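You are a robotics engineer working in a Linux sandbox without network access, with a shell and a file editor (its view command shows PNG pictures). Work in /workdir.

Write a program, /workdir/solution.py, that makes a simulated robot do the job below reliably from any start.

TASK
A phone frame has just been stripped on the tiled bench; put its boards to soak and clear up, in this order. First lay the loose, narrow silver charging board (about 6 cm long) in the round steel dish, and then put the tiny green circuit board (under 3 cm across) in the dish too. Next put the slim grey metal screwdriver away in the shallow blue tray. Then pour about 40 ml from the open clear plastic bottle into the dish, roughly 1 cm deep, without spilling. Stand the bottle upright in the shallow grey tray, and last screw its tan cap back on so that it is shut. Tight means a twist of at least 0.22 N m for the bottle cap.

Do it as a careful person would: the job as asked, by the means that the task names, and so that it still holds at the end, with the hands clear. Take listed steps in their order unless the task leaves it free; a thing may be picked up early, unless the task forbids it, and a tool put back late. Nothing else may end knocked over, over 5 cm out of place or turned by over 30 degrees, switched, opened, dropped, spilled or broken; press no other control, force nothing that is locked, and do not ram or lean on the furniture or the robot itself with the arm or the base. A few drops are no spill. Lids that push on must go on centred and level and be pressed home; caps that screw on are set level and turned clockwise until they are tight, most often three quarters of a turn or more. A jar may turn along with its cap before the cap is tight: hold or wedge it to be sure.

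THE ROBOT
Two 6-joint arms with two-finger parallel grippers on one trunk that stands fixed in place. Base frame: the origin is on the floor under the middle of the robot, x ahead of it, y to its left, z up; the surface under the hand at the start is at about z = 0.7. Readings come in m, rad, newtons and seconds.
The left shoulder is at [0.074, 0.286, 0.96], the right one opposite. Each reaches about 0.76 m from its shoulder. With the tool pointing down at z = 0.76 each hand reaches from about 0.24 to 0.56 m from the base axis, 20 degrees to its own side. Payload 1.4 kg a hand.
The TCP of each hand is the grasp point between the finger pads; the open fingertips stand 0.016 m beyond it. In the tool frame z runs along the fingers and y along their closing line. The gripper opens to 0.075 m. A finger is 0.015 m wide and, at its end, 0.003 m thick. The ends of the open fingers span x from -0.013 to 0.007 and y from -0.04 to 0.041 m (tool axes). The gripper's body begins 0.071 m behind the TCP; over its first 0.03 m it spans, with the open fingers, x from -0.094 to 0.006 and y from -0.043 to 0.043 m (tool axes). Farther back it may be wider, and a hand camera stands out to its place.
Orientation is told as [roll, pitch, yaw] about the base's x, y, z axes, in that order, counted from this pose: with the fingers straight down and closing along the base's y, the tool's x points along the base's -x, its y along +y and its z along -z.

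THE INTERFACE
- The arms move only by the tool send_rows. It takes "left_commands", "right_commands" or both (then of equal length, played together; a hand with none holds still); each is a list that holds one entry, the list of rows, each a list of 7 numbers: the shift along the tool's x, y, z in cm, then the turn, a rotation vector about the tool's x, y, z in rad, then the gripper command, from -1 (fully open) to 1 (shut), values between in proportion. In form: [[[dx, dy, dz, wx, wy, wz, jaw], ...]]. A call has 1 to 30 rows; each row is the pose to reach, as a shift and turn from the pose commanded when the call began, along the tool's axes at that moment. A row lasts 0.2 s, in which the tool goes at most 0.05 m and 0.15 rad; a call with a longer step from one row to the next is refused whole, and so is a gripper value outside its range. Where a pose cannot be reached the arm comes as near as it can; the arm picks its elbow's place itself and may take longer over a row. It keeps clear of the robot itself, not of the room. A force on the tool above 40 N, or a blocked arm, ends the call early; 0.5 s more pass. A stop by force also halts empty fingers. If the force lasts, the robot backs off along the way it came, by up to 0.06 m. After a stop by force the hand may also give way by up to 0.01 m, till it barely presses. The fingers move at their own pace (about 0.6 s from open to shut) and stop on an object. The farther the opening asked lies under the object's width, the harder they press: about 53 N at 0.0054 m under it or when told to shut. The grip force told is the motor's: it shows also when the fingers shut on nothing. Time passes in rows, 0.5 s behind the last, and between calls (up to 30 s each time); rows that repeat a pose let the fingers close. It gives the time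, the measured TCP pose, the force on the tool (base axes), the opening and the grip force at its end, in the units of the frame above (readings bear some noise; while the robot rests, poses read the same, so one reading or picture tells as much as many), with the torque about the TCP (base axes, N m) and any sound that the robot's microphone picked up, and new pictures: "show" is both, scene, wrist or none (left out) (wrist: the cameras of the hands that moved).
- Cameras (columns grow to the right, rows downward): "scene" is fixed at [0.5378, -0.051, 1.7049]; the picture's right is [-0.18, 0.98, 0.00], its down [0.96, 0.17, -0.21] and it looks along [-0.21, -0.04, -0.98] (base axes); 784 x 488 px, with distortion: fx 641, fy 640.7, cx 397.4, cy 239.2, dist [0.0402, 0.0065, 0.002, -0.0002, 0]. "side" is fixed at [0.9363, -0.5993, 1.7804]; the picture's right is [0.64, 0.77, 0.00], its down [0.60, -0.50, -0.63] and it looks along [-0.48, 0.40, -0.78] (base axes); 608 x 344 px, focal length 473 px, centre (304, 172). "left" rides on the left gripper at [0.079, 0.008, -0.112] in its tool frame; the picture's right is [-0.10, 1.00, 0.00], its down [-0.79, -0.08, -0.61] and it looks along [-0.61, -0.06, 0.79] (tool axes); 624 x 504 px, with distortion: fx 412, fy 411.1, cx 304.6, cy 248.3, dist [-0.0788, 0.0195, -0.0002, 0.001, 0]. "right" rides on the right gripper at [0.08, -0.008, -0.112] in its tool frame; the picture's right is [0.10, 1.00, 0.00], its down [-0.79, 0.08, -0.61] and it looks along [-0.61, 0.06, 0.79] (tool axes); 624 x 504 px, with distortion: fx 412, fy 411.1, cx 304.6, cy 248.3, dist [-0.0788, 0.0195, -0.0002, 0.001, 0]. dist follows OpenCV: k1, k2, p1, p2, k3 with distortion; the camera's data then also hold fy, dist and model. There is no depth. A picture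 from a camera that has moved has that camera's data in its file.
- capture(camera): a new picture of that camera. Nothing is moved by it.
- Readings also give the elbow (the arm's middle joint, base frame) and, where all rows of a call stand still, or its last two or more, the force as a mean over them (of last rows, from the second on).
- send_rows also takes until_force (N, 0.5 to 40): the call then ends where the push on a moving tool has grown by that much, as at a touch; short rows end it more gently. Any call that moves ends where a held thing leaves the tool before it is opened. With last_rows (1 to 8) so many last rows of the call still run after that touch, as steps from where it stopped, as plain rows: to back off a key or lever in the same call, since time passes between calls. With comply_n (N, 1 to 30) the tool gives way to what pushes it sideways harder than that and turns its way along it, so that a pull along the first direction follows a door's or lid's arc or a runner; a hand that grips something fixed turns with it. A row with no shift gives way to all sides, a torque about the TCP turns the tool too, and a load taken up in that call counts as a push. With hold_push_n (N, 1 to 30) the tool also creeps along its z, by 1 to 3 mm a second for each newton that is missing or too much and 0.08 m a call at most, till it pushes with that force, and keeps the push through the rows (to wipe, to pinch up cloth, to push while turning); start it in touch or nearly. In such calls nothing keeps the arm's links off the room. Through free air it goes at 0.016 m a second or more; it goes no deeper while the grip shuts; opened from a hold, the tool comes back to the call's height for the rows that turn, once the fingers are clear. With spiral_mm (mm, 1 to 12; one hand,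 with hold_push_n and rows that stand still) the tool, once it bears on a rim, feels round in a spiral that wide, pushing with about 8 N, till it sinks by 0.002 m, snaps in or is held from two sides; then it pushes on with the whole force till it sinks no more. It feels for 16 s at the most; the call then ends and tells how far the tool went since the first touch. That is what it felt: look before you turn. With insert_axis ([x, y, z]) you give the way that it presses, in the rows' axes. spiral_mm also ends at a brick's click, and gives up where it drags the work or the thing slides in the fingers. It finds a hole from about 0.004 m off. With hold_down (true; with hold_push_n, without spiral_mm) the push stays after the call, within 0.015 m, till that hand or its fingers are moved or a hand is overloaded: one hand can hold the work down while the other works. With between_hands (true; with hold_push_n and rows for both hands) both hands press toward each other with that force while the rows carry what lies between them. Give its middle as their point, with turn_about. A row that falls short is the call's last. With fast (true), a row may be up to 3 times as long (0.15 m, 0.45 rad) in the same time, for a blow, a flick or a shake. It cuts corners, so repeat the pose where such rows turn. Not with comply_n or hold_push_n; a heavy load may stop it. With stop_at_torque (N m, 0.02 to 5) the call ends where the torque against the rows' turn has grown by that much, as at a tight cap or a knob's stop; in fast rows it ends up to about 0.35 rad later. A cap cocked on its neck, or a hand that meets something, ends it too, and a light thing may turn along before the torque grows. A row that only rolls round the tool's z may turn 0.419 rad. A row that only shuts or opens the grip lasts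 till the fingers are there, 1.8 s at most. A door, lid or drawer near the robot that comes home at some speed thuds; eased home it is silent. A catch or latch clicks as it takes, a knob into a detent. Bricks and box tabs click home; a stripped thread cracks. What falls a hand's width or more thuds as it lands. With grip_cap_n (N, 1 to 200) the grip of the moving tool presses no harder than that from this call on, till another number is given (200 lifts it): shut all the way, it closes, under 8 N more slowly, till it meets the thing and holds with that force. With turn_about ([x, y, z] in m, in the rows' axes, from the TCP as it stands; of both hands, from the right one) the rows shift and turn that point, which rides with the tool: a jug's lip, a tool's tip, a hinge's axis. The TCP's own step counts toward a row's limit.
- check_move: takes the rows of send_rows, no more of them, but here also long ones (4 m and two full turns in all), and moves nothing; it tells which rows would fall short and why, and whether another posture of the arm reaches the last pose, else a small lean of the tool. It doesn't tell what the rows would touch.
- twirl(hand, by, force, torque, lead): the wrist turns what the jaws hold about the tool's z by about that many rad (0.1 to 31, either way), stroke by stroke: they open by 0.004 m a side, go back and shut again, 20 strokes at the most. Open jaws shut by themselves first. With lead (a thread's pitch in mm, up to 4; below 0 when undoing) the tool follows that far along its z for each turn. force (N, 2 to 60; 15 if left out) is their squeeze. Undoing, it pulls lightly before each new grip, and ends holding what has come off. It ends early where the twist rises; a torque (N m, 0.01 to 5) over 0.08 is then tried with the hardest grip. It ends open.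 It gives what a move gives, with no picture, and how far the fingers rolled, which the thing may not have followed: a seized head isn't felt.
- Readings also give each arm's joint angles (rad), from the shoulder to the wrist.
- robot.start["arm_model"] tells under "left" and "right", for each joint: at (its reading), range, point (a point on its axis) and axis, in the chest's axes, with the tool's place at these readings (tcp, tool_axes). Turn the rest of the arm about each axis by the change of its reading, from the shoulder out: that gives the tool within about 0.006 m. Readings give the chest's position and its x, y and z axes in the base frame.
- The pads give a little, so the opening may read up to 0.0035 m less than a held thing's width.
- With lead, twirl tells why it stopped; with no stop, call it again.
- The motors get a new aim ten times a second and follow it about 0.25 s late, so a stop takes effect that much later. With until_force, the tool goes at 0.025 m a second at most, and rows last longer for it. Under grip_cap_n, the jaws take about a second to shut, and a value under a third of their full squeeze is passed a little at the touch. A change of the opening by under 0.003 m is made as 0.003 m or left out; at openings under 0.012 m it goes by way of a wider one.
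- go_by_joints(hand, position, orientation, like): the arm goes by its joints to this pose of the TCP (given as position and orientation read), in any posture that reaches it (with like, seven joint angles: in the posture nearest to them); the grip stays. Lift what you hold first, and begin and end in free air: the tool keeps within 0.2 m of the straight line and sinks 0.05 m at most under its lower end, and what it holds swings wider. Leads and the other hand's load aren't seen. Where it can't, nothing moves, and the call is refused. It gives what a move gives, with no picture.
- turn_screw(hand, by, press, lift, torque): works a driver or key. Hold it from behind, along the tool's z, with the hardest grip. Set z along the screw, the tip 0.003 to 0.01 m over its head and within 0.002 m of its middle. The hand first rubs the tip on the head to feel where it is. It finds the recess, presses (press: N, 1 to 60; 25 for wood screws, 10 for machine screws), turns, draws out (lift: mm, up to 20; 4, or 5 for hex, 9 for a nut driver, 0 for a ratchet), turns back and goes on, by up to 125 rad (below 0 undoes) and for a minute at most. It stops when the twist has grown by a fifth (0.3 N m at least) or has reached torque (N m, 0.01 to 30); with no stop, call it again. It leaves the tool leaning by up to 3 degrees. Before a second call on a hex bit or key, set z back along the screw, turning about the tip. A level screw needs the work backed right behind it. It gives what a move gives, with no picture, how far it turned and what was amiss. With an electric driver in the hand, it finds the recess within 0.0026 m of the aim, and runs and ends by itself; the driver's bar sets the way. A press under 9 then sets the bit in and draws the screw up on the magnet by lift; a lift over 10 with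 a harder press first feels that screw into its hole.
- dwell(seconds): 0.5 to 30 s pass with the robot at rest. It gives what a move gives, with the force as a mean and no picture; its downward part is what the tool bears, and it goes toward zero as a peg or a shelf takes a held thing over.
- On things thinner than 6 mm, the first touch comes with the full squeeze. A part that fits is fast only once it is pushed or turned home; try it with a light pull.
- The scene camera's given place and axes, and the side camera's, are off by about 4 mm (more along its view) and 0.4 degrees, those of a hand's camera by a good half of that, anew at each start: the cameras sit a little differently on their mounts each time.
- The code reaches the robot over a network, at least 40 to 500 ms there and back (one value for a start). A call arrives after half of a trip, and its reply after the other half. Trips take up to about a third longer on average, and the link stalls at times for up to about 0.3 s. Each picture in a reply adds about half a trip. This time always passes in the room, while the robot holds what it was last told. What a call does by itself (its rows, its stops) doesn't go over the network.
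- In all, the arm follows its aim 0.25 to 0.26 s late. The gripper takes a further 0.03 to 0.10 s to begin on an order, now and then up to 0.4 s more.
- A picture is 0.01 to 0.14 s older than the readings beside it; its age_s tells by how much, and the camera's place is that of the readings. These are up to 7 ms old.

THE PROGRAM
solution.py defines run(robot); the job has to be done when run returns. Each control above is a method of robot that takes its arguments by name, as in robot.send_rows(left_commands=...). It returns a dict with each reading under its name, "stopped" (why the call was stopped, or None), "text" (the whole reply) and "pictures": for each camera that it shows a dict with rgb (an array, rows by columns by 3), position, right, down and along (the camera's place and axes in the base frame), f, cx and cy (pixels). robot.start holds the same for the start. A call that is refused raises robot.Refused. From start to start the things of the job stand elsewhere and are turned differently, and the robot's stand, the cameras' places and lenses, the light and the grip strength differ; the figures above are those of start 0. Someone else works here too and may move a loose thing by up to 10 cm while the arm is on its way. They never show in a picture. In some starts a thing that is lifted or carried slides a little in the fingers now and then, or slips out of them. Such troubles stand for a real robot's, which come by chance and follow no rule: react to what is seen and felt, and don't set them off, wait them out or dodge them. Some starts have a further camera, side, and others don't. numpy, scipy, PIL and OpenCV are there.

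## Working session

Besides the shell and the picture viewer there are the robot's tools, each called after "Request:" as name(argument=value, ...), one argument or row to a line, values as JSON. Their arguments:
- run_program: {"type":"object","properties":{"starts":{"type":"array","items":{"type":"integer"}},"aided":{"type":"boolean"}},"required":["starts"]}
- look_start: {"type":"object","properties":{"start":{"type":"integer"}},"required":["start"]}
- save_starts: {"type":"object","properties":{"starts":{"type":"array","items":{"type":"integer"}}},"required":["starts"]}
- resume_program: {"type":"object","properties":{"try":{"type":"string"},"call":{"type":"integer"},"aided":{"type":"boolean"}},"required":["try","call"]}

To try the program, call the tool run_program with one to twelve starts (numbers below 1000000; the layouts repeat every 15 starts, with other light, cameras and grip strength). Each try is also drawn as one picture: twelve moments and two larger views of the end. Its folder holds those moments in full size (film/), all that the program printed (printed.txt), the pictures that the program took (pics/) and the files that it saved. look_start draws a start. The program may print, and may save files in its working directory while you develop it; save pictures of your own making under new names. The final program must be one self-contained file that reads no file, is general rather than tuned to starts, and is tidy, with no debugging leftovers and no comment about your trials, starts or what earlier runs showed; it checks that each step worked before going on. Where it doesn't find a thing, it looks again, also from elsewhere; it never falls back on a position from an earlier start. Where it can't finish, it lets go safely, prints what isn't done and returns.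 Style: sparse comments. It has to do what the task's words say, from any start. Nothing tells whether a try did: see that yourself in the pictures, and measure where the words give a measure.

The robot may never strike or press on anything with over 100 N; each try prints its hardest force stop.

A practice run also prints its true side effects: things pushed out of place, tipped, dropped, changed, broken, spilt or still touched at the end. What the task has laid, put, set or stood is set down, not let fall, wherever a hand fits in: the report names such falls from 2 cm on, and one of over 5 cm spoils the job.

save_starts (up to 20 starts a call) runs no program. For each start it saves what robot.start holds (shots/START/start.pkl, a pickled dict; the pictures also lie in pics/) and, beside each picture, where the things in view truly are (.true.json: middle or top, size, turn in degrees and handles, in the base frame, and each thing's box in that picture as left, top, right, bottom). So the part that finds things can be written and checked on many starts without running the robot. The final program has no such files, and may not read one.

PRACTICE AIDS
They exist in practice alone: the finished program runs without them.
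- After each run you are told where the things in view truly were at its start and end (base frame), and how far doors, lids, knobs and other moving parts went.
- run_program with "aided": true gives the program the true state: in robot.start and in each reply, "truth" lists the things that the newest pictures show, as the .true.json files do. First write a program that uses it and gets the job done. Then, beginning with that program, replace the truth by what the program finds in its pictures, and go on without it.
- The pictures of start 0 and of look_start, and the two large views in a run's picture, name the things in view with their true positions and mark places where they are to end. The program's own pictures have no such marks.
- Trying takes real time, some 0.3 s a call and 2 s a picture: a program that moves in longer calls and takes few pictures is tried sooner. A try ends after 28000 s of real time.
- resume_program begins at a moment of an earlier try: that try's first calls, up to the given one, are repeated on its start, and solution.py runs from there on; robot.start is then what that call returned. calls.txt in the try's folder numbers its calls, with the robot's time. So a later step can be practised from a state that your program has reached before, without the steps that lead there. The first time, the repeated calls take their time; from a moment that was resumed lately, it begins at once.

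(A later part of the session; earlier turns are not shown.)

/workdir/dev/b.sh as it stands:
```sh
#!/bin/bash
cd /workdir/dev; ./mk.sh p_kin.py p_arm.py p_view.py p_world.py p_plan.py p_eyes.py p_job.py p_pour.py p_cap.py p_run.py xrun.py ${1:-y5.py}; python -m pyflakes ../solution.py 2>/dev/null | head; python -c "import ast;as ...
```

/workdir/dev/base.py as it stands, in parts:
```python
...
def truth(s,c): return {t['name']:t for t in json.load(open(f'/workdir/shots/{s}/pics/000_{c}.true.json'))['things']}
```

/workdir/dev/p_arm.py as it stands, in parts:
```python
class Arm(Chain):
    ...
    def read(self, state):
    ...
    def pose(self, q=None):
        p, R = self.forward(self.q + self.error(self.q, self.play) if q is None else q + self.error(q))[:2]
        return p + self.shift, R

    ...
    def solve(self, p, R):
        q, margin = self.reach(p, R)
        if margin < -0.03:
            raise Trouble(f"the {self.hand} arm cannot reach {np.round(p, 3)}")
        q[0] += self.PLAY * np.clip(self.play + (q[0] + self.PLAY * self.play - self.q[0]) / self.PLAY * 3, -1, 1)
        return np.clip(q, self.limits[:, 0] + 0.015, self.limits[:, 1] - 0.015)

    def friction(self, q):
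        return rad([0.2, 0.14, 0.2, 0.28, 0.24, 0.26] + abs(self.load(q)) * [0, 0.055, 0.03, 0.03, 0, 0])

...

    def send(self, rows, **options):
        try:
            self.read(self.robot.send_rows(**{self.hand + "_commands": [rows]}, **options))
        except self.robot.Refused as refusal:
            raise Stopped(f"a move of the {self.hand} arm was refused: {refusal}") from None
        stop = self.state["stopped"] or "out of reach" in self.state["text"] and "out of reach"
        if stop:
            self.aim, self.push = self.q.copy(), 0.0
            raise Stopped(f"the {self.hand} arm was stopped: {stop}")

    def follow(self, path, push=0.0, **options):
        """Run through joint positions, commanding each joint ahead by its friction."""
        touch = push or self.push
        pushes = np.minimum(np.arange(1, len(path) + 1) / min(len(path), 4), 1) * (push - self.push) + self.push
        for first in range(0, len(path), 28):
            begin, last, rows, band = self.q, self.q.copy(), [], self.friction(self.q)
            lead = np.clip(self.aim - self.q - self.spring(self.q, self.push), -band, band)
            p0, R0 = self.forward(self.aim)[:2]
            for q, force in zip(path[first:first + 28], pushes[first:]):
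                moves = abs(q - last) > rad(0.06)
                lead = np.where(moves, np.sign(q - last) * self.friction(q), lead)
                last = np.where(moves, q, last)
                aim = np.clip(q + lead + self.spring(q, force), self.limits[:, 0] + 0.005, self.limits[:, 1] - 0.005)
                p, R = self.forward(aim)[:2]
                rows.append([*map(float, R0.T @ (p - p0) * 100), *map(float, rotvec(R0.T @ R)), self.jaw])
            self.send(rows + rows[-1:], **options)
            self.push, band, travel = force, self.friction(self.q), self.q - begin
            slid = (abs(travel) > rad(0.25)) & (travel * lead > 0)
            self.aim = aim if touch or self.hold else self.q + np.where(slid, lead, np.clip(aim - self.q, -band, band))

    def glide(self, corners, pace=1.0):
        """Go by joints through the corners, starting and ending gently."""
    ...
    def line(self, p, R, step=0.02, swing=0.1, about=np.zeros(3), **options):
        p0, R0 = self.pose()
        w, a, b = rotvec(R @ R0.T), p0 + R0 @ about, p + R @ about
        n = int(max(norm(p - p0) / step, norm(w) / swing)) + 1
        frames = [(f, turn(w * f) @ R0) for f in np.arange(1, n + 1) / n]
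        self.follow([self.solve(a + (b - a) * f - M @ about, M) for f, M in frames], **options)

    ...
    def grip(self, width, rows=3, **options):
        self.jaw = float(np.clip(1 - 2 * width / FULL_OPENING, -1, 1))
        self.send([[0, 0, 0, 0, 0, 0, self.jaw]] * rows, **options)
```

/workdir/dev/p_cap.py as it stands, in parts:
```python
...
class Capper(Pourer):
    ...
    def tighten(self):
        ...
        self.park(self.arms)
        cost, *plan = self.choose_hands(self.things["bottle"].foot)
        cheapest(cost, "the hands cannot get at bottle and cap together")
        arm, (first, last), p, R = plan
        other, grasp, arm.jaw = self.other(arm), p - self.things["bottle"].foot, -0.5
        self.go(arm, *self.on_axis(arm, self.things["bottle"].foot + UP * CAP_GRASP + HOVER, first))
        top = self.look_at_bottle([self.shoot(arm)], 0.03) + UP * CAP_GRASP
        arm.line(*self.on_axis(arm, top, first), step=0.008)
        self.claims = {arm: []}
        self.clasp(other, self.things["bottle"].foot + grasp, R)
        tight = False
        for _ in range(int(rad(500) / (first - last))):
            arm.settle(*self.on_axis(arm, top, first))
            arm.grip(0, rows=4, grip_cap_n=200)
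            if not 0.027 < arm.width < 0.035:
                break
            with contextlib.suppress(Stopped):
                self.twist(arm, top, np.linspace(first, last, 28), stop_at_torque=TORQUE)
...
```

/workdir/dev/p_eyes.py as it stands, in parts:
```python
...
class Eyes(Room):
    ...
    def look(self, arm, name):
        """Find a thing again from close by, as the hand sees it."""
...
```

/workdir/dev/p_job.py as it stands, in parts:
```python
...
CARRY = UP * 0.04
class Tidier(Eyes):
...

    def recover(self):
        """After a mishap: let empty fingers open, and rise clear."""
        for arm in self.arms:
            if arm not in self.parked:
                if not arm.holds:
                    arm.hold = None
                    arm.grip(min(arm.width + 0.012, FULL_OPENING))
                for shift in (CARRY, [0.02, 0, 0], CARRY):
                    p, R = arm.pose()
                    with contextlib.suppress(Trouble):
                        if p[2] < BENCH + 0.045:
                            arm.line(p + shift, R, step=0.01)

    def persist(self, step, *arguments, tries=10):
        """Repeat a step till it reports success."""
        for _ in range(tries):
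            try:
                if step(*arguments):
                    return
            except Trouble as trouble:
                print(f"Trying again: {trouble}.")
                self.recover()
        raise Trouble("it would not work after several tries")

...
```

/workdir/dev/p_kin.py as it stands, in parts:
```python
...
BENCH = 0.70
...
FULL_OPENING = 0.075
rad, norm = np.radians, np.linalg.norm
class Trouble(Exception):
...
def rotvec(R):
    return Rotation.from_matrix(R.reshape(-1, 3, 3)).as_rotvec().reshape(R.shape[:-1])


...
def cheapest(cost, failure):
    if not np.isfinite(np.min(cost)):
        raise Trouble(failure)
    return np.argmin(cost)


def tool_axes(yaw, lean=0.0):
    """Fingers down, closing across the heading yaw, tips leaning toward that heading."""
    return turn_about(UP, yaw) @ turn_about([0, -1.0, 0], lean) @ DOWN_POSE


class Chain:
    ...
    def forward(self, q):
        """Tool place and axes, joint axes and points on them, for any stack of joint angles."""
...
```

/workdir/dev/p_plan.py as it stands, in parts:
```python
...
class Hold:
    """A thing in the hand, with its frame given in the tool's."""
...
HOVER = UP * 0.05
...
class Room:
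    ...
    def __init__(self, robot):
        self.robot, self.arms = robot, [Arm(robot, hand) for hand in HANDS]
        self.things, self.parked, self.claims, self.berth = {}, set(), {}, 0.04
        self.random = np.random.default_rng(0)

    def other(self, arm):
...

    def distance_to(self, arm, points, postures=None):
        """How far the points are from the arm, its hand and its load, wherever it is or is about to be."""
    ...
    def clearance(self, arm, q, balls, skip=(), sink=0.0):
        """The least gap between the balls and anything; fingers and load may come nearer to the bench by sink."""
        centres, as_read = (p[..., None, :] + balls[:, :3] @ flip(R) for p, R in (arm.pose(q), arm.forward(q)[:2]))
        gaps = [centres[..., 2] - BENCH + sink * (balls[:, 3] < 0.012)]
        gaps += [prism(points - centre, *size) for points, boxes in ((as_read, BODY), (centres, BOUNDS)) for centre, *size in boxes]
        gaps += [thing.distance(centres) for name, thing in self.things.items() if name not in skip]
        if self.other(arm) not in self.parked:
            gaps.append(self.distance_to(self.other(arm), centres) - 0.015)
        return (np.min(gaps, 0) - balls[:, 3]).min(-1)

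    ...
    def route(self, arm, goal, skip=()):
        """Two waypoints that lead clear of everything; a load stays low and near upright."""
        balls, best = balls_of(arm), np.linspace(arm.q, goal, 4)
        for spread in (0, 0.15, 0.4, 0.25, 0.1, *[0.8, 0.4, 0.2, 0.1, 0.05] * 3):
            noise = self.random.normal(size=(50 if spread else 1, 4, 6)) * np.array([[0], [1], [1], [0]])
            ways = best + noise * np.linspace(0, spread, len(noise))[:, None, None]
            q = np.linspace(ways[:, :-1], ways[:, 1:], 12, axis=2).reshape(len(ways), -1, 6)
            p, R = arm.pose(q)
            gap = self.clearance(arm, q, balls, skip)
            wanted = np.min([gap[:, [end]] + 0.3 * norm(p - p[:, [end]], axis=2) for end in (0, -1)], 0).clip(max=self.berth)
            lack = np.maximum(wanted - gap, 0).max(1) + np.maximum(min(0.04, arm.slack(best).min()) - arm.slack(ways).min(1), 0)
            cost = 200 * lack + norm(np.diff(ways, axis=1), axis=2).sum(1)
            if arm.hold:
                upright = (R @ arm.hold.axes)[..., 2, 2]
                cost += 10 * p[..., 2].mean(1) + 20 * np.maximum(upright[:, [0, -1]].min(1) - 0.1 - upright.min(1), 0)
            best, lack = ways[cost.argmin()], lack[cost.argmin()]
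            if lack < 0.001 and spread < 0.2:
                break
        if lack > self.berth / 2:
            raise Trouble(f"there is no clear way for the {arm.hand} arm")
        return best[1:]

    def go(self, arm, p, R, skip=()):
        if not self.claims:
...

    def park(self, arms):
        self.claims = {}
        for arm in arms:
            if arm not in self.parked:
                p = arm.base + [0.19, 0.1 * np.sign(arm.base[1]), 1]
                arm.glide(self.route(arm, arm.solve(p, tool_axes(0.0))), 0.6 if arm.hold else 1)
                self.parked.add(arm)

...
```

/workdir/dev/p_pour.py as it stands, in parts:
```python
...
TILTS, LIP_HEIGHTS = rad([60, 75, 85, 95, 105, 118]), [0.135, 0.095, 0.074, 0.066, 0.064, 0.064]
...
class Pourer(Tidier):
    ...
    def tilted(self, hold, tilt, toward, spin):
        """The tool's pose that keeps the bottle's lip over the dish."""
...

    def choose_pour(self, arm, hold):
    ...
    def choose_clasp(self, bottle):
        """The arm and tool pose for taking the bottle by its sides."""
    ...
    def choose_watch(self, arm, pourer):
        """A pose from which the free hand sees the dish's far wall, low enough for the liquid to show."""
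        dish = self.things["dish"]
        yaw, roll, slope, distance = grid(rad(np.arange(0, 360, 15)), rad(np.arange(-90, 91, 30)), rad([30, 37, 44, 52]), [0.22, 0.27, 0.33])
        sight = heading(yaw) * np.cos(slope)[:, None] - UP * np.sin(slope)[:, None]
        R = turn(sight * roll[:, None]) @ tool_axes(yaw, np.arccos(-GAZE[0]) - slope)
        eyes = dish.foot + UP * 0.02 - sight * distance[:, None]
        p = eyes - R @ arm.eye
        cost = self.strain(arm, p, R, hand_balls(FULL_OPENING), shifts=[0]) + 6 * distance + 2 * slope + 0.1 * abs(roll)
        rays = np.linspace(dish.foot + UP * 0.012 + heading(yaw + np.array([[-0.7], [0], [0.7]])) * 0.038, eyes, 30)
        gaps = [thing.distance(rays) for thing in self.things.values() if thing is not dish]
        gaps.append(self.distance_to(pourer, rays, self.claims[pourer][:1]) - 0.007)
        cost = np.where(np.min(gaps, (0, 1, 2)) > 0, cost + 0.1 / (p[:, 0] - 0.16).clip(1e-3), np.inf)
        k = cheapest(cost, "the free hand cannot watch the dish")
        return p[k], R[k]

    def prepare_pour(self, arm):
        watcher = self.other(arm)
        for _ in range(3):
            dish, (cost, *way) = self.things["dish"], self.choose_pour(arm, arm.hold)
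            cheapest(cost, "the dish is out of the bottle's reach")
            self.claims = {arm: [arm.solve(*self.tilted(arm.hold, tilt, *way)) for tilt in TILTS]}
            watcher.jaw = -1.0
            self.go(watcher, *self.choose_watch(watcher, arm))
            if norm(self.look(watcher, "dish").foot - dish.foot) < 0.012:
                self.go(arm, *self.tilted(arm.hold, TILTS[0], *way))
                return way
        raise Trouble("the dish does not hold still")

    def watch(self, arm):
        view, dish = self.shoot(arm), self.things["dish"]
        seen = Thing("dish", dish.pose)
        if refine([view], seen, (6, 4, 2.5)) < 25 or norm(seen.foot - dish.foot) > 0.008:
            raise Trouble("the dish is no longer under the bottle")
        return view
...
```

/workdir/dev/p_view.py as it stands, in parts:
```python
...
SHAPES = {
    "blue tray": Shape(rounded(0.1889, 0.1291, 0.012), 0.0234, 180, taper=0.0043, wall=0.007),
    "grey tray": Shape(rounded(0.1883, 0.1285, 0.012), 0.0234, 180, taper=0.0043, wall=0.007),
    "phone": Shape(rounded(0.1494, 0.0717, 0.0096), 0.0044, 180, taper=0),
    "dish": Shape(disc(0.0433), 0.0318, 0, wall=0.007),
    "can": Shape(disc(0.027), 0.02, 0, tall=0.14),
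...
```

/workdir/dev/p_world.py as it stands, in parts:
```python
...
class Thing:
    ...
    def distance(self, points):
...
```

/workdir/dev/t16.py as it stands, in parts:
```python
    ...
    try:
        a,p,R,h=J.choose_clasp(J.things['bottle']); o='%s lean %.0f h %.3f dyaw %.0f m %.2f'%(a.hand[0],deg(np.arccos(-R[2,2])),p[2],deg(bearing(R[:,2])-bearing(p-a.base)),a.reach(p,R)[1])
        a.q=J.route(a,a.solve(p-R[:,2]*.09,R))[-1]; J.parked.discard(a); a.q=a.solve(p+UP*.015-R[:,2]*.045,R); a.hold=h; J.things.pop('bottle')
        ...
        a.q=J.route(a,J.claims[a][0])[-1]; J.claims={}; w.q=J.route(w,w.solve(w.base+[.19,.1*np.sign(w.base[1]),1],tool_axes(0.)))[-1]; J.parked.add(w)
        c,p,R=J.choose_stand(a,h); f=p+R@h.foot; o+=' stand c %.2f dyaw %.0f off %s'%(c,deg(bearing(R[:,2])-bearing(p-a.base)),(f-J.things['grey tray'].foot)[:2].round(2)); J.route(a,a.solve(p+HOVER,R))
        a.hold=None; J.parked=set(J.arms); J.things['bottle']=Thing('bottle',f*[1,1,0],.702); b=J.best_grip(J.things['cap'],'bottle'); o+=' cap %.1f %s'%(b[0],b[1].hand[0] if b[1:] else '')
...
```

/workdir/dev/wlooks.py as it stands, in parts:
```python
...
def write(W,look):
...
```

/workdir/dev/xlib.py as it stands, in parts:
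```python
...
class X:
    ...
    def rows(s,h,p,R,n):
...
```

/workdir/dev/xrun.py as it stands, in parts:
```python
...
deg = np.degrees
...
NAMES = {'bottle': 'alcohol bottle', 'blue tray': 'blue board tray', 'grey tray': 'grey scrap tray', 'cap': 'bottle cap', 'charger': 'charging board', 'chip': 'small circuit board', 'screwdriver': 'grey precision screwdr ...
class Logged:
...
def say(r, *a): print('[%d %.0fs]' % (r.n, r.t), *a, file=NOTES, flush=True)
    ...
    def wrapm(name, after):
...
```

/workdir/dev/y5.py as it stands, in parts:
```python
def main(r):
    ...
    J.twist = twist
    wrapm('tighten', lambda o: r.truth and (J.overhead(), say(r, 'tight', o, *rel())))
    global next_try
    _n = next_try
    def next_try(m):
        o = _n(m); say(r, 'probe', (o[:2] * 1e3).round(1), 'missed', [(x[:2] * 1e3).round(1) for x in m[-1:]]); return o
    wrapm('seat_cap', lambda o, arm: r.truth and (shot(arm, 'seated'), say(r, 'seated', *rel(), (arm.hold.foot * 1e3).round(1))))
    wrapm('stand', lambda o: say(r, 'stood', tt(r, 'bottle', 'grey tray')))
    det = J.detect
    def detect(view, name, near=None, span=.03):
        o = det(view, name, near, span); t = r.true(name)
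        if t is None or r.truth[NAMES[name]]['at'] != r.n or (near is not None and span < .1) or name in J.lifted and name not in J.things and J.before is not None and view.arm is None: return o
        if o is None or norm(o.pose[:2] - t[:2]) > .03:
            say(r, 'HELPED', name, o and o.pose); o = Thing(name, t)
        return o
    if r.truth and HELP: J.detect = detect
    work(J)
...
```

```bash
cd /workdir/dev; python - <<'E'
s=open('p_plan.py').read()
s=s.replace("self.things, self.parked, self.claims, self.berth = {}, set(), {}, 0.04","self.things, self.parked, self.claims = {}, set(), {}\n        self.berth, self.apart = 0.04, 0.07")
s=s.replace("self.distance_to(self.other(arm), centres) - 0.015)","self.distance_to(self.other(arm), centres) - self.apart)")
s=s.replace('''a load stays low and near upright."""''','''a load stays low, near upright and over the bench."""''')
old=s[s.index("                upright = (R @"):s.index("            best, lack = ways")]
new='''                upright, ahead = (R @ arm.hold.axes)[..., 2, 2], p[..., 0]
                cost += 10 * p[..., 2].mean(1)
                for value, slack in ((upright, 0.1), (ahead, 0)):
                    cost += 30 * np.maximum(value[:, [0, -1]].min(1) - slack - value.min(1), 0)
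'''
s=s.replace(old,new)
old=s[s.index("                p = arm.base + [0.19"):s.index("                self.parked.add(arm)")]
new='''                lean = np.arccos(-arm.hold.axes[2, 2]) if arm.hold else 0.0
                p = arm.base + [0.19 + 0.2 * np.sin(lean), 0.1 * np.sign(arm.base[1]), 1]
                arm.glide(self.route(arm, arm.solve(p, tool_axes(0.0, lean))), 0.6 if arm.hold else 1)
'''
s=s.replace(old,new)
open('p_plan.py','w').write(s)

s=open('p_job.py').read()
old=s[s.index("    def recover(self):"):s.index("    def persist")]
new='''    def recover(self):
        """After a mishap: let empty fingers open, and draw back from the bench and the bottle."""
        for arm in self.arms:
            if arm in self.parked:
                continue
            if not arm.holds:
                arm.hold = None
                with contextlib.suppress(Trouble):
                    arm.grip(min(arm.width + 0.012, FULL_OPENING), grip_cap_n=200)
            back = CARRY if arm.hold else -0.045 * arm.pose()[1][:, 2]
            for shift in (back, back, CARRY, [0.02, 0, 0], CARRY):
                (p, R), bottle = arm.pose(), self.things.get("bottle")
                if p[2] < BENCH + 0.045 or bottle and bottle.distance(p) < 0.035:
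                    with contextlib.suppress(Trouble):
                        arm.line(p + shift, R, step=0.008)

'''
s=s.replace(old,new)
open('p_job.py','w').write(s)

s=open('p_cap.py').read()
s=s.replace("        self.claims = {arm: []}\n","        self.claims, self.apart = {arm: []}, 0.02\n")
open('p_cap.py','w').write(s)

s=open('y5.py').read()
s=s.replace("    det = J.detect\n","""    def held(v, arm):
        t = arm.hold and r.truth.get(NAMES[arm.hold.name])
        if t and t['at'] == r.n:
            p, R = arm.pose(); c = p + R @ (arm.hold.foot + arm.hold.axes[:, 2] * SHAPES[arm.hold.name].top / 2); say(r, 'held', arm.hold.name, ((t['centre'] - c) * 1e3).round(), 'tilt', t['tilt'], 'vs %.0f' % deg(np.arccos((R @ arm.hold.axes)[2, 2].clip(-1, 1))))
    wrapm('shoot', held)
    _w = J.watch
    def watch(arm):
        v = _w(arm); o = J.other(arm)
        if r.truth and J.poured == 0 and J.tilt < rad(89) or J.poured > 20: held(v, o)
        return v
    J.watch = watch
    det = J.detect
""")
open('y5.py','w').write(s)
s=open('t16.py').read()
s=s.replace("a,p,R,h=J.choose_clasp(J.things['bottle']);","a,p,R=J.choose_clasp(J.things['bottle']); h=Hold(J.things['bottle'],p,R);")
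s=s.replace("J.route(a,a.solve(p+HOVER,R))","J.route(a,a.solve(p+HOVER,R)); J.route(a,a.solve(a.base+[.19+.17,.1*np.sign(a.base[1]),1],tool_axes(0.,np.arccos(-h.axes[2,2]))))")
open('t16.py','w').write(s)
E
OMP_NUM_THREADS=1 timeout 550 python t16.py
```

```text
0 r lean 58 h 0.785 dyaw -0 m 0.96 pour c 0.33 [120.   0.] the free hand cannot watch the dish t 0.8
1 r lean 58 h 0.785 dyaw 0 m 0.86 pour c 0.30 [310.   0.] the free hand cannot watch the dish t 1.1
2 r lean 58 h 0.785 dyaw -0 m 0.93 pour c 0.29 [130.   0.] the free hand cannot watch the dish t 1.1
3 r lean 58 h 0.785 dyaw 0 m 0.91 pour c 0.35 [130. -10.] the free hand cannot watch the dish t 0.7
4 r lean 58 h 0.785 dyaw -0 m 0.93 pour c 0.43 [140. -20.] watch az 75 d 0.34 el 30 m 0.14 stand c 0.43 dyaw 52 off [0. 0.] cap 1.2 r t 1.6
5 r lean 58 h 0.785 dyaw 0 m 1.02 pour c 0.28 [130.   0.] the free hand cannot watch the dish t 0.8
6 r lean 65 h 0.775 dyaw 5 m 0.89 pour c 0.40 [300.  10.] the free hand cannot watch the dish t 0.6
7 l lean 58 h 0.775 dyaw 15 m 0.59 pour c 0.30 [230.   0.] the free hand cannot watch the dish t 1.4
8 r lean 58 h 0.785 dyaw -0 m 0.95 pour c 0.47 [310.  20.] the free hand cannot watch the dish t 0.7
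9 r lean 58 h 0.775 dyaw 25 m 0.88 pour c 0.29 [130.   0.] the free hand cannot watch the dish t 0.8
10 r lean 65 h 0.785 dyaw -10 m 0.92 pour c 0.49 [320.  30.] watch az 75 d 0.34 el 30 m 0.08 stand c 0.55 dyaw 42 off [0. 0.] cap 1.5 r t 5.4
11 r lean 58 h 0.785 dyaw 0 m 1.05 pour c 0.42 [300.  20.] the free hand cannot watch the dish t 0.7
12 r lean 58 h 0.785 dyaw -0 m 0.62 pour c 0.28 [310.   0.] the free hand cannot watch the dish t 1.1
13 r lean 58 h 0.785 dyaw 0 m 1.02 pour c 0.31 [290.   0.] the free hand cannot watch the dish t 0.7
14 r lean 58 h 0.775 dyaw -0 m 0.79 pour c 0.36 [130. -10.] the free hand cannot watch the dish t 0.6
```

```bash
cd /workdir/dev; python - <<'E'
s=open('p_plan.py').read()
s=s.replace("self.berth, self.apart = 0.04, 0.07","self.berth, self.apart = 0.04, 0.025")
open('p_plan.py','w').write(s)
s=open('p_cap.py').read()
s=s.replace("self.claims, self.apart = {arm: []}, 0.02","self.claims = {arm: []}")
open('p_cap.py','w').write(s)
s=open('p_arm.py').read()
s=s.replace('''    def send(self, rows, **options):''','''    def rows(self, aims):
        (p0, R0), (p, R) = self.forward(self.aim)[:2], self.forward(np.array(aims))[:2]
        return np.c_[(p - p0) @ R0 * 100, rotvec(R0.T @ R), np.full(len(p), self.jaw)].tolist()

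    def is_hindered(self, path):
        return "other arm" in self.robot.check_move(**{self.hand + "_commands": [self.rows(path)]})["text"]

    def send(self, rows, **options):''')
s=s.replace("begin, last, rows, band = self.q, self.q.copy(), [], self.friction(self.q)","begin, last, aims, band = self.q, self.q.copy(), [], self.friction(self.q)")
s=s.replace("            p0, R0 = self.forward(self.aim)[:2]\n            for q, force","            for q, force")
s=s.replace('''                p, R = self.forward(aim)[:2]
                rows.append([*map(float, R0.T @ (p - p0) * 100), *map(float, rotvec(R0.T @ R)), self.jaw])
            self.send(rows + rows[-1:], **options)''','''                aims.append(aim)
            self.send(self.rows(aims + [aim]), **options)''')
open('p_arm.py','w').write(s)
s=open('p_pour.py').read()
old=s[s.index("    def prepare_pour"):s.index("    def watch")]
new='''    def prepare_pour(self, arm):
        """Bring both hands into place, so far apart that the robot will not halt them with the bottle tilted."""
        watcher = self.other(arm)
        for _ in range(5):
            dish, (cost, *way) = self.things["dish"], self.choose_pour(arm, arm.hold)
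            cheapest(cost, "the dish is out of the bottle's reach")
            self.claims = {arm: [arm.solve(*self.tilted(arm.hold, tilt, *way)) for tilt in TILTS]}
            watcher.jaw = -1.0
            self.go(watcher, *self.choose_watch(watcher, arm))
            if norm(self.look(watcher, "dish").foot - dish.foot) < 0.012:
                self.go(arm, *self.tilted(arm.hold, TILTS[0], *way))
                poses, way_over = [self.tilted(arm.hold, tilt, *way) for tilt in TILTS], watcher.pose()[0] - dish.foot
                if not arm.is_hindered([arm.solve(p + way_over / norm(way_over) * 0.015, R) for p, R in poses]):
                    return way
                self.apart += 0.012
        raise Trouble("the hands cannot take up their places at the dish")

'''
s=s.replace(old,new).replace("[0.22, 0.27, 0.33])","[0.22, 0.26, 0.3, 0.34, 0.38])")
open('p_pour.py','w').write(s)
E
sed -i 's/J.parked=set(J.arms); o=.."*$/&; J.apart=float(os.environ.get("AP",.025))/' t16.py; head -4 t16.py | tail -2; for ap in .025 .05; do AP=$ap OMP_NUM_THREADS=1 timeout 550 python t16.py | sed 's/.*pour c//;s/stand c.*//' | tr '\n' '|'; echo; done
```

```text
    J=room(s,Capper); t0=time.time(); J.parked=set(J.arms); o=''; J.apart=float(os.environ.get("AP",.025))
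    for n in ('charger','chip','screwdriver'): J.things.pop(n)
 0.33 [120.   0.] watch az 75 d 0.39 el 30 m 0.21 | 0.30 [310.   0.] watch az 75 d 0.35 el 30 m 0.29 | 0.29 [130.   0.] watch az 75 d 0.39 el 30 m 0.27 | 0.35 [130. -10.] watch az 75 d 0.35 el 30 m 0.24 | 0.43 [140. -20.] watch az 75 d 0.31 el 30 m 0.21 | 0.28 [130.   0.] watch az 75 d 0.39 el 30 m 0.29 | 0.40 [300.  10.] watch az 90 d 0.39 el 30 m 0.48 | 0.30 [230.   0.] watch az 180 d 0.39 el 30 m 0.23 | 0.47 [310.  20.] watch az 90 d 0.39 el 30 m 0.37 | 0.29 [130.   0.] watch az 75 d 0.39 el 30 m 0.23 | 0.49 [320.  30.] watch az 75 d 0.31 el 30 m 0.19 | 0.42 [300.  20.] watch az 165 d 0.35 el 30 m 0.69 | 0.28 [310.   0.] watch az 75 d 0.35 el 30 m 0.39 | 0.31 [290.   0.] watch az -165 d 0.31 el 30 m 0.53 | 0.36 [130. -10.] watch az 75 d 0.35 el 30 m 0.24 |
 0.33 [120.   0.] watch az 75 d 0.39 el 30 m 0.21 | 0.30 [310.   0.] watch az 75 d 0.39 el 30 m 0.19 | 0.29 [130.   0.] watch az 75 d 0.39 el 30 m 0.27 | 0.35 [130. -10.] watch az 90 d 0.39 el 30 m 0.20 | 0.43 [140. -20.] watch az 75 d 0.35 el 30 m 0.12 | 0.28 [130.   0.] watch az 75 d 0.39 el 30 m 0.29 | 0.40 [300.  10.] watch az -165 d 0.35 el 30 m 0.17 | 0.30 [230.   0.] the free hand cannot watch the dish t 1.4| 0.47 [310.  20.] watch az 90 d 0.39 el 30 m 0.37 | 0.29 [130.   0.] watch az 75 d 0.39 el 30 m 0.23 | 0.49 [320.  30.] watch az 90 d 0.39 el 30 m 0.30 | 0.42 [300.  20.] watch az 165 d 0.39 el 30 m 0.67 | 0.28 [310.   0.] watch az 75 d 0.39 el 30 m 0.28 | 0.31 [290.   0.] watch az 180 d 0.35 el 30 m 0.43 | 0.36 [130. -10.] watch az 90 d 0.39 el 30 m 0.15 |
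```

```bash
cd /workdir/dev; cat b.sh; wc -l p_*.py xrun.py y5.py; cat p_kin.py p_arm.py
```

```text
#!/bin/bash
cd /workdir/dev; ./mk.sh p_kin.py p_arm.py p_view.py p_world.py p_plan.py p_eyes.py p_job.py p_pour.py p_cap.py p_run.py xrun.py ${1:-y5.py}; python -m pyflakes ../solution.py 2>/dev/null | head; python -c "import ast;ast.parse(open('../solution.py').read())"
  156 p_arm.py
  133 p_cap.py
  111 p_eyes.py
  203 p_job.py
  132 p_kin.py
  128 p_plan.py
  198 p_pour.py
   19 p_run.py
  262 p_view.py
  156 p_world.py
   65 xrun.py
   48 y5.py
 1611 total
"""Put two phone boards to soak, clear the screwdriver away, pour, and cap the bottle."""
import collections
import contextlib
import copy
import functools
import itertools

import cv2
import numpy as np
from scipy.ndimage import gaussian_filter1d, map_coordinates
from scipy.spatial import KDTree
from scipy.spatial.transform import Rotation

HANDS = ("left", "right")
JOINTS = [0, 1, 3, 4, 5, 6]
BENCH = 0.70
UP = np.array([0.0, 0.0, 1.0])
DOWN_POSE = np.diag([-1.0, 1.0, -1.0])
FULL_OPENING = 0.075
rad, norm = np.radians, np.linalg.norm


class Trouble(Exception):
    pass


class Stopped(Trouble):
    pass


def turn(v):
    v = np.asarray(v, float)
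    return Rotation.from_rotvec(v.reshape(-1, 3)).as_matrix().reshape(v.shape[:-1] + (3, 3))


def turn_about(axis, angle):
    return turn(np.multiply.outer(np.asarray(angle, float), axis))


def rotvec(R):
    return Rotation.from_matrix(R.reshape(-1, 3, 3)).as_rotvec().reshape(R.shape[:-1])


def flip(R):
    return np.swapaxes(R, -1, -2)


def grid(*axes):
    return [values.ravel() for values in np.meshgrid(*axes, indexing="ij")]


def heading(angle):
    return np.stack([np.cos(angle), np.sin(angle), 0 * angle], -1)


def wrap(angle):
    return (angle + np.pi) % (2 * np.pi) - np.pi


def nearest_rotation(M):
    u, _, v = np.linalg.svd(M)
    return u @ v


def bearing(v):
    return np.arctan2(v[..., 1], v[..., 0])


def cheapest(cost, failure):
    if not np.isfinite(np.min(cost)):
        raise Trouble(failure)
    return np.argmin(cost)


def tool_axes(yaw, lean=0.0):
    """Fingers down, closing across the heading yaw, tips leaning toward that heading."""
    return turn_about(UP, yaw) @ turn_about([0, -1.0, 0], lean) @ DOWN_POSE


class Chain:
    """Forward and closed-form inverse kinematics of one arm."""

    def __init__(self, start, hand):
        model = start["arm_model"][hand]
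        C, origin = np.array(start["chest axes"]).T, np.array(start["chest position"])
        self.zero = np.array(model["at"])[JOINTS]
        self.limits = np.array(model["range"])[JOINTS]
        self.axes = np.array(model["axis"])[JOINTS] @ C.T
        self.axes /= norm(self.axes, axis=1)[:, None]
        self.points = np.array(model["point"])[JOINTS] @ C.T + origin
        self.tcp = C @ model["tcp"] + origin
        self.frame = nearest_rotation(C @ np.array(model["tool_axes"]).T)
        self.level = np.array([0, 0, np.pi / 2, 0, np.pi / 2, 0])
        p, R, A, P = self.forward(self.level)
        self.base, self.level_frame = P[0] * [1, 1, 0], R
        self.signs = np.sign([A[0, 2], 1, 1, 1, A[4, 2], A[5, 0]])
        wrist = np.array([P[4, 0], P[5, 1], P[5, 2]])
        self.wrist = R.T @ (wrist - p)
        self.shoulder = complex(P[1, 0] - P[0, 0], P[1, 2])
        self.upper, self.fore = (complex(*(P[i + 1] - P[i])[::2]) for i in (1, 2))
        self.link = wrist[0] - P[3, 0]

    def forward(self, q):
        """Tool place and axes, joint axes and points on them, for any stack of joint angles."""
        turns = np.moveaxis(turn(self.axes * (q - self.zero)[..., None]), -3, 0)
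        R, t, A, P = np.eye(3) + 0 * turns[0], 0, [], []
        for axis, point, r in zip(self.axes, self.points, turns):
            A.append(R @ axis)
            P.append(R @ point + t)
            R = R @ r
            t = P[-1] - R @ point
        return R @ self.tcp + t, R @ self.frame, np.stack(A, -2), np.stack(P, -2)

    def slack(self, q):
        return np.minimum(q - self.limits[:, 0], self.limits[:, 1] - q).min(-1)

    def inverse(self, p, R):
        """Joints for any stack of poses, and how far they stay from their limits (rad)."""
        w = p + R @ self.wrist - self.base
        swing = bearing(w)
        M = turn_about(UP, -swing) @ R @ self.level_frame.T
        pitch = np.arctan2(-M[..., 2, 0], M[..., 0, 0])
        side = np.arcsin(np.clip(M[..., 1, 0], -1, 1))
        roll = np.arctan2(-M[..., 1, 2], M[..., 1, 1])
        d = np.hypot(w[..., 0], w[..., 1]) + 1j * w[..., 2] - self.link * np.exp(-1j * pitch) - self.shoulder
        a, b = abs(self.upper), abs(self.fore)
        cos = (abs(d) ** 2 - a * a - b * b) / (2 * a * b)
        bend = np.arccos(np.clip(cos, -1, 1))
        q2 = wrap(np.angle(self.upper) - np.angle(d) + np.angle(a + b * np.exp(-1j * bend)))
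        q3 = bend + np.angle(self.fore) - np.angle(self.upper)
        q = np.stack([swing, q2, q3, wrap(pitch - q2 - q3), side, roll], -1) * self.signs + self.level
        return q, np.minimum(self.slack(q), np.where(cos < 1, bend - 0.3, 0.7 - cos))


class Arm(Chain):
    """An arm whose true joints differ from their readings, and whose joints stick."""

    WEIGHTS = np.triu(np.ones((6, 5)), -1) * [1.5, 1.0, 0.45, 0.4, 0.7] * 9.8
    STIFFNESS = np.array([80.0, 80, 80, 10, 10, 10])
    PLAY = rad(0.18)
    # Joint offsets, sag under load, twist of the camera's mount, shift of the base.
    USUAL_FAULTS = np.r_[np.zeros(6), rad([0, 0, 0.1, 0.65, 0.65, 0]), np.zeros(6)]
    FAULT_SPREAD = np.r_[rad([0.5, 0.8, 1, 3, 1.5, 2.5, 0.01, 0.04, 0.1, 0.3, 0.4, 0.2, 0.3, 0.3, 0.3]), [0.006] * 3]

    def __init__(self, robot, hand):
        super().__init__(robot.start, hand)
        self.robot, self.hand, self.faults = robot, hand, self.USUAL_FAULTS.copy()
        self.offset, self.sag, self.twist, self.stray = np.split(self.faults, [6, 12, 15])
        self.push, self.play, self.jaw, self.q, self.hold = 0.0, 0.0, -1.0, None, None
        self.read(robot.start)
        self.aim = self.q.copy()
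        (p, R, A, P), picture = self.forward(self.q), robot.start["pictures"][hand]
        self.home = np.cross(A, p - P).T
        self.eye = self.told_eye = R.T @ (picture["position"] - p)
        self.lens = nearest_rotation(R.T @ np.column_stack([picture["right"], picture["down"], picture["along"]]))

    def read(self, state):
        self.state = state
        R = Rotation.from_euler("xyz", self.value("orientation")).as_matrix() @ DOWN_POSE
        q, fine = self.value("joint angles")[JOINTS], self.inverse(self.value("position"), R)[0]
        q = (q + fine) / 2 if abs(fine - q).max() < 0.006 else q
        if self.q is not None:
            self.play = float(np.clip(self.play + (q[0] - self.q[0]) / self.PLAY, -1, 1))
        self.q = q

    def value(self, name):
        return np.array(self.state[f"{self.hand}_{name}"])

    @property
    def width(self):
        return float(self.value("grip_width"))

    @property
    def holds(self):
        return bool(self.hold) and self.width > 0.004 and self.value("grasp_force") > 3

    def is_near(self, p, R):
        here, frame = self.pose()
        return norm(here - p) < 0.012 and norm(rotvec(frame @ R.T)) < 0.25

    def load(self, q):
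        """Rough gravity torque on each joint."""
        p, R, A, P = self.forward(q)
        hand = (p + R @ [-0.03, 0, -0.09])[..., None, :]
        centres = np.concatenate([(P[..., 1:4, :] + P[..., 2:5, :]) / 2, P[..., 5:, :], hand], -2)
        return (A * np.cross(UP, self.WEIGHTS @ centres - self.WEIGHTS.sum(1)[:, None] * P)).sum(-1)

    def error(self, q, play=0.0):
        return self.offset + self.sag * self.load(q) - np.eye(6)[0] * self.PLAY * play

    @property
    def shift(self):
        """Readings are nearly right about position at the first pose, whatever the offsets."""
        return self.stray - self.home @ self.offset

    def pose(self, q=None):
        p, R = self.forward(self.q + self.error(self.q, self.play) if q is None else q + self.error(q))[:2]
        return p + self.shift, R

    def reach(self, p, R):
        """The readings at which the tool truly has these poses, and the room left to the limits."""
        true, margin = self.inverse(p - self.shift, R)
        q = true - self.error(true - self.offset)
        return q, np.minimum(margin, self.slack(q))

    def solve(self, p, R):
        q, margin = self.reach(p, R)
        if margin < -0.03:
            raise Trouble(f"the {self.hand} arm cannot reach {np.round(p, 3)}")
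        q[0] += self.PLAY * np.clip(self.play + (q[0] + self.PLAY * self.play - self.q[0]) / self.PLAY * 3, -1, 1)
        return np.clip(q, self.limits[:, 0] + 0.015, self.limits[:, 1] - 0.015)

    def friction(self, q):
        return rad([0.2, 0.14, 0.2, 0.28, 0.24, 0.26] + abs(self.load(q)) * [0, 0.055, 0.03, 0.03, 0, 0])

    def spring(self, q, push):
        """How far past q the soft joints are commanded to press down with this force."""
        p, _, A, P = self.forward(q)
        return np.cross(A, p - P) @ UP * -push / self.STIFFNESS

    def rows(self, aims):
        (p0, R0), (p, R) = self.forward(self.aim)[:2], self.forward(np.array(aims))[:2]
        return np.c_[(p - p0) @ R0 * 100, rotvec(R0.T @ R), np.full(len(p), self.jaw)].tolist()

    def is_hindered(self, path):
        return "other arm" in self.robot.check_move(**{self.hand + "_commands": [self.rows(path)]})["text"]

    def send(self, rows, **options):
        try:
            self.read(self.robot.send_rows(**{self.hand + "_commands": [rows]}, **options))
        except self.robot.Refused as refusal:
            raise Stopped(f"a move of the {self.hand} arm was refused: {refusal}") from None
        stop = self.state["stopped"] or "out of reach" in self.state["text"] and "out of reach"
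        if stop:
            self.aim, self.push = self.q.copy(), 0.0
            raise Stopped(f"the {self.hand} arm was stopped: {stop}")

    def follow(self, path, push=0.0, **options):
        """Run through joint positions, commanding each joint ahead by its friction."""
        touch = push or self.push
        pushes = np.minimum(np.arange(1, len(path) + 1) / min(len(path), 4), 1) * (push - self.push) + self.push
        for first in range(0, len(path), 28):
            begin, last, aims, band = self.q, self.q.copy(), [], self.friction(self.q)
            lead = np.clip(self.aim - self.q - self.spring(self.q, self.push), -band, band)
            for q, force in zip(path[first:first + 28], pushes[first:]):
                moves = abs(q - last) > rad(0.06)
                lead = np.where(moves, np.sign(q - last) * self.friction(q), lead)
                last = np.where(moves, q, last)
                aim = np.clip(q + lead + self.spring(q, force), self.limits[:, 0] + 0.005, self.limits[:, 1] - 0.005)
                aims.append(aim)
            self.send(self.rows(aims + [aim]), **options)
            self.push, band, travel = force, self.friction(self.q), self.q - begin
            slid = (abs(travel) > rad(0.25)) & (travel * lead > 0)
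            self.aim = aim if touch or self.hold else self.q + np.where(slid, lead, np.clip(aim - self.q, -band, band))

    def glide(self, corners, pace=1.0):
        """Go by joints through the corners, starting and ending gently."""
        fine = np.vstack([np.linspace(a, b, 20) for a, b in zip([self.q, *corners], corners)])
        p, R = self.forward(fine)[:2]
        steps = np.maximum(norm(np.diff(p, axis=0), axis=1) / 0.035, norm(rotvec(R[1:] @ flip(R[:-1])), axis=1) / 0.115)
        way = np.r_[0, np.cumsum(steps + 1e-9)] / pace
        speeds = np.minimum(np.arange(1, way[-1] + 4), np.arange(1, way[-1] + 4)[::-1]).clip(0, 3)
        self.follow(np.column_stack([np.interp(speeds.cumsum() / speeds.sum() * way[-1], way, joint) for joint in fine.T]))

    def line(self, p, R, step=0.02, swing=0.1, about=np.zeros(3), **options):
        p0, R0 = self.pose()
        w, a, b = rotvec(R @ R0.T), p0 + R0 @ about, p + R @ about
        n = int(max(norm(p - p0) / step, norm(w) / swing)) + 1
        frames = [(f, turn(w * f) @ R0) for f in np.arange(1, n + 1) / n]
        self.follow([self.solve(a + (b - a) * f - M @ about, M) for f, M in frames], **options)

    def settle(self, p, R, tolerance=0.001, tries=4):
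        for _ in range(tries):
            here, frame = self.pose()
            if norm(here - p) < tolerance and norm(rotvec(frame @ R.T)) < tolerance * 8:
                break
            self.line(p, R)

    def land(self, p, R, push):
        """Come down till the fingertips touch, and only then press, since pressing in the air drifts sideways."""
        self.line(p + UP * 0.007, R, step=0.012)
        self.settle(p + UP * 0.007, R, 0.0015, 3)
        self.line(p - UP * 0.002, R, step=0.002)
        self.follow([self.solve(p - UP * 0.002, R)] * 4, push=push)

    def grip(self, width, rows=3, **options):
        self.jaw = float(np.clip(1 - 2 * width / FULL_OPENING, -1, 1))
        self.send([[0, 0, 0, 0, 0, 0, self.jaw]] * rows, **options)
```

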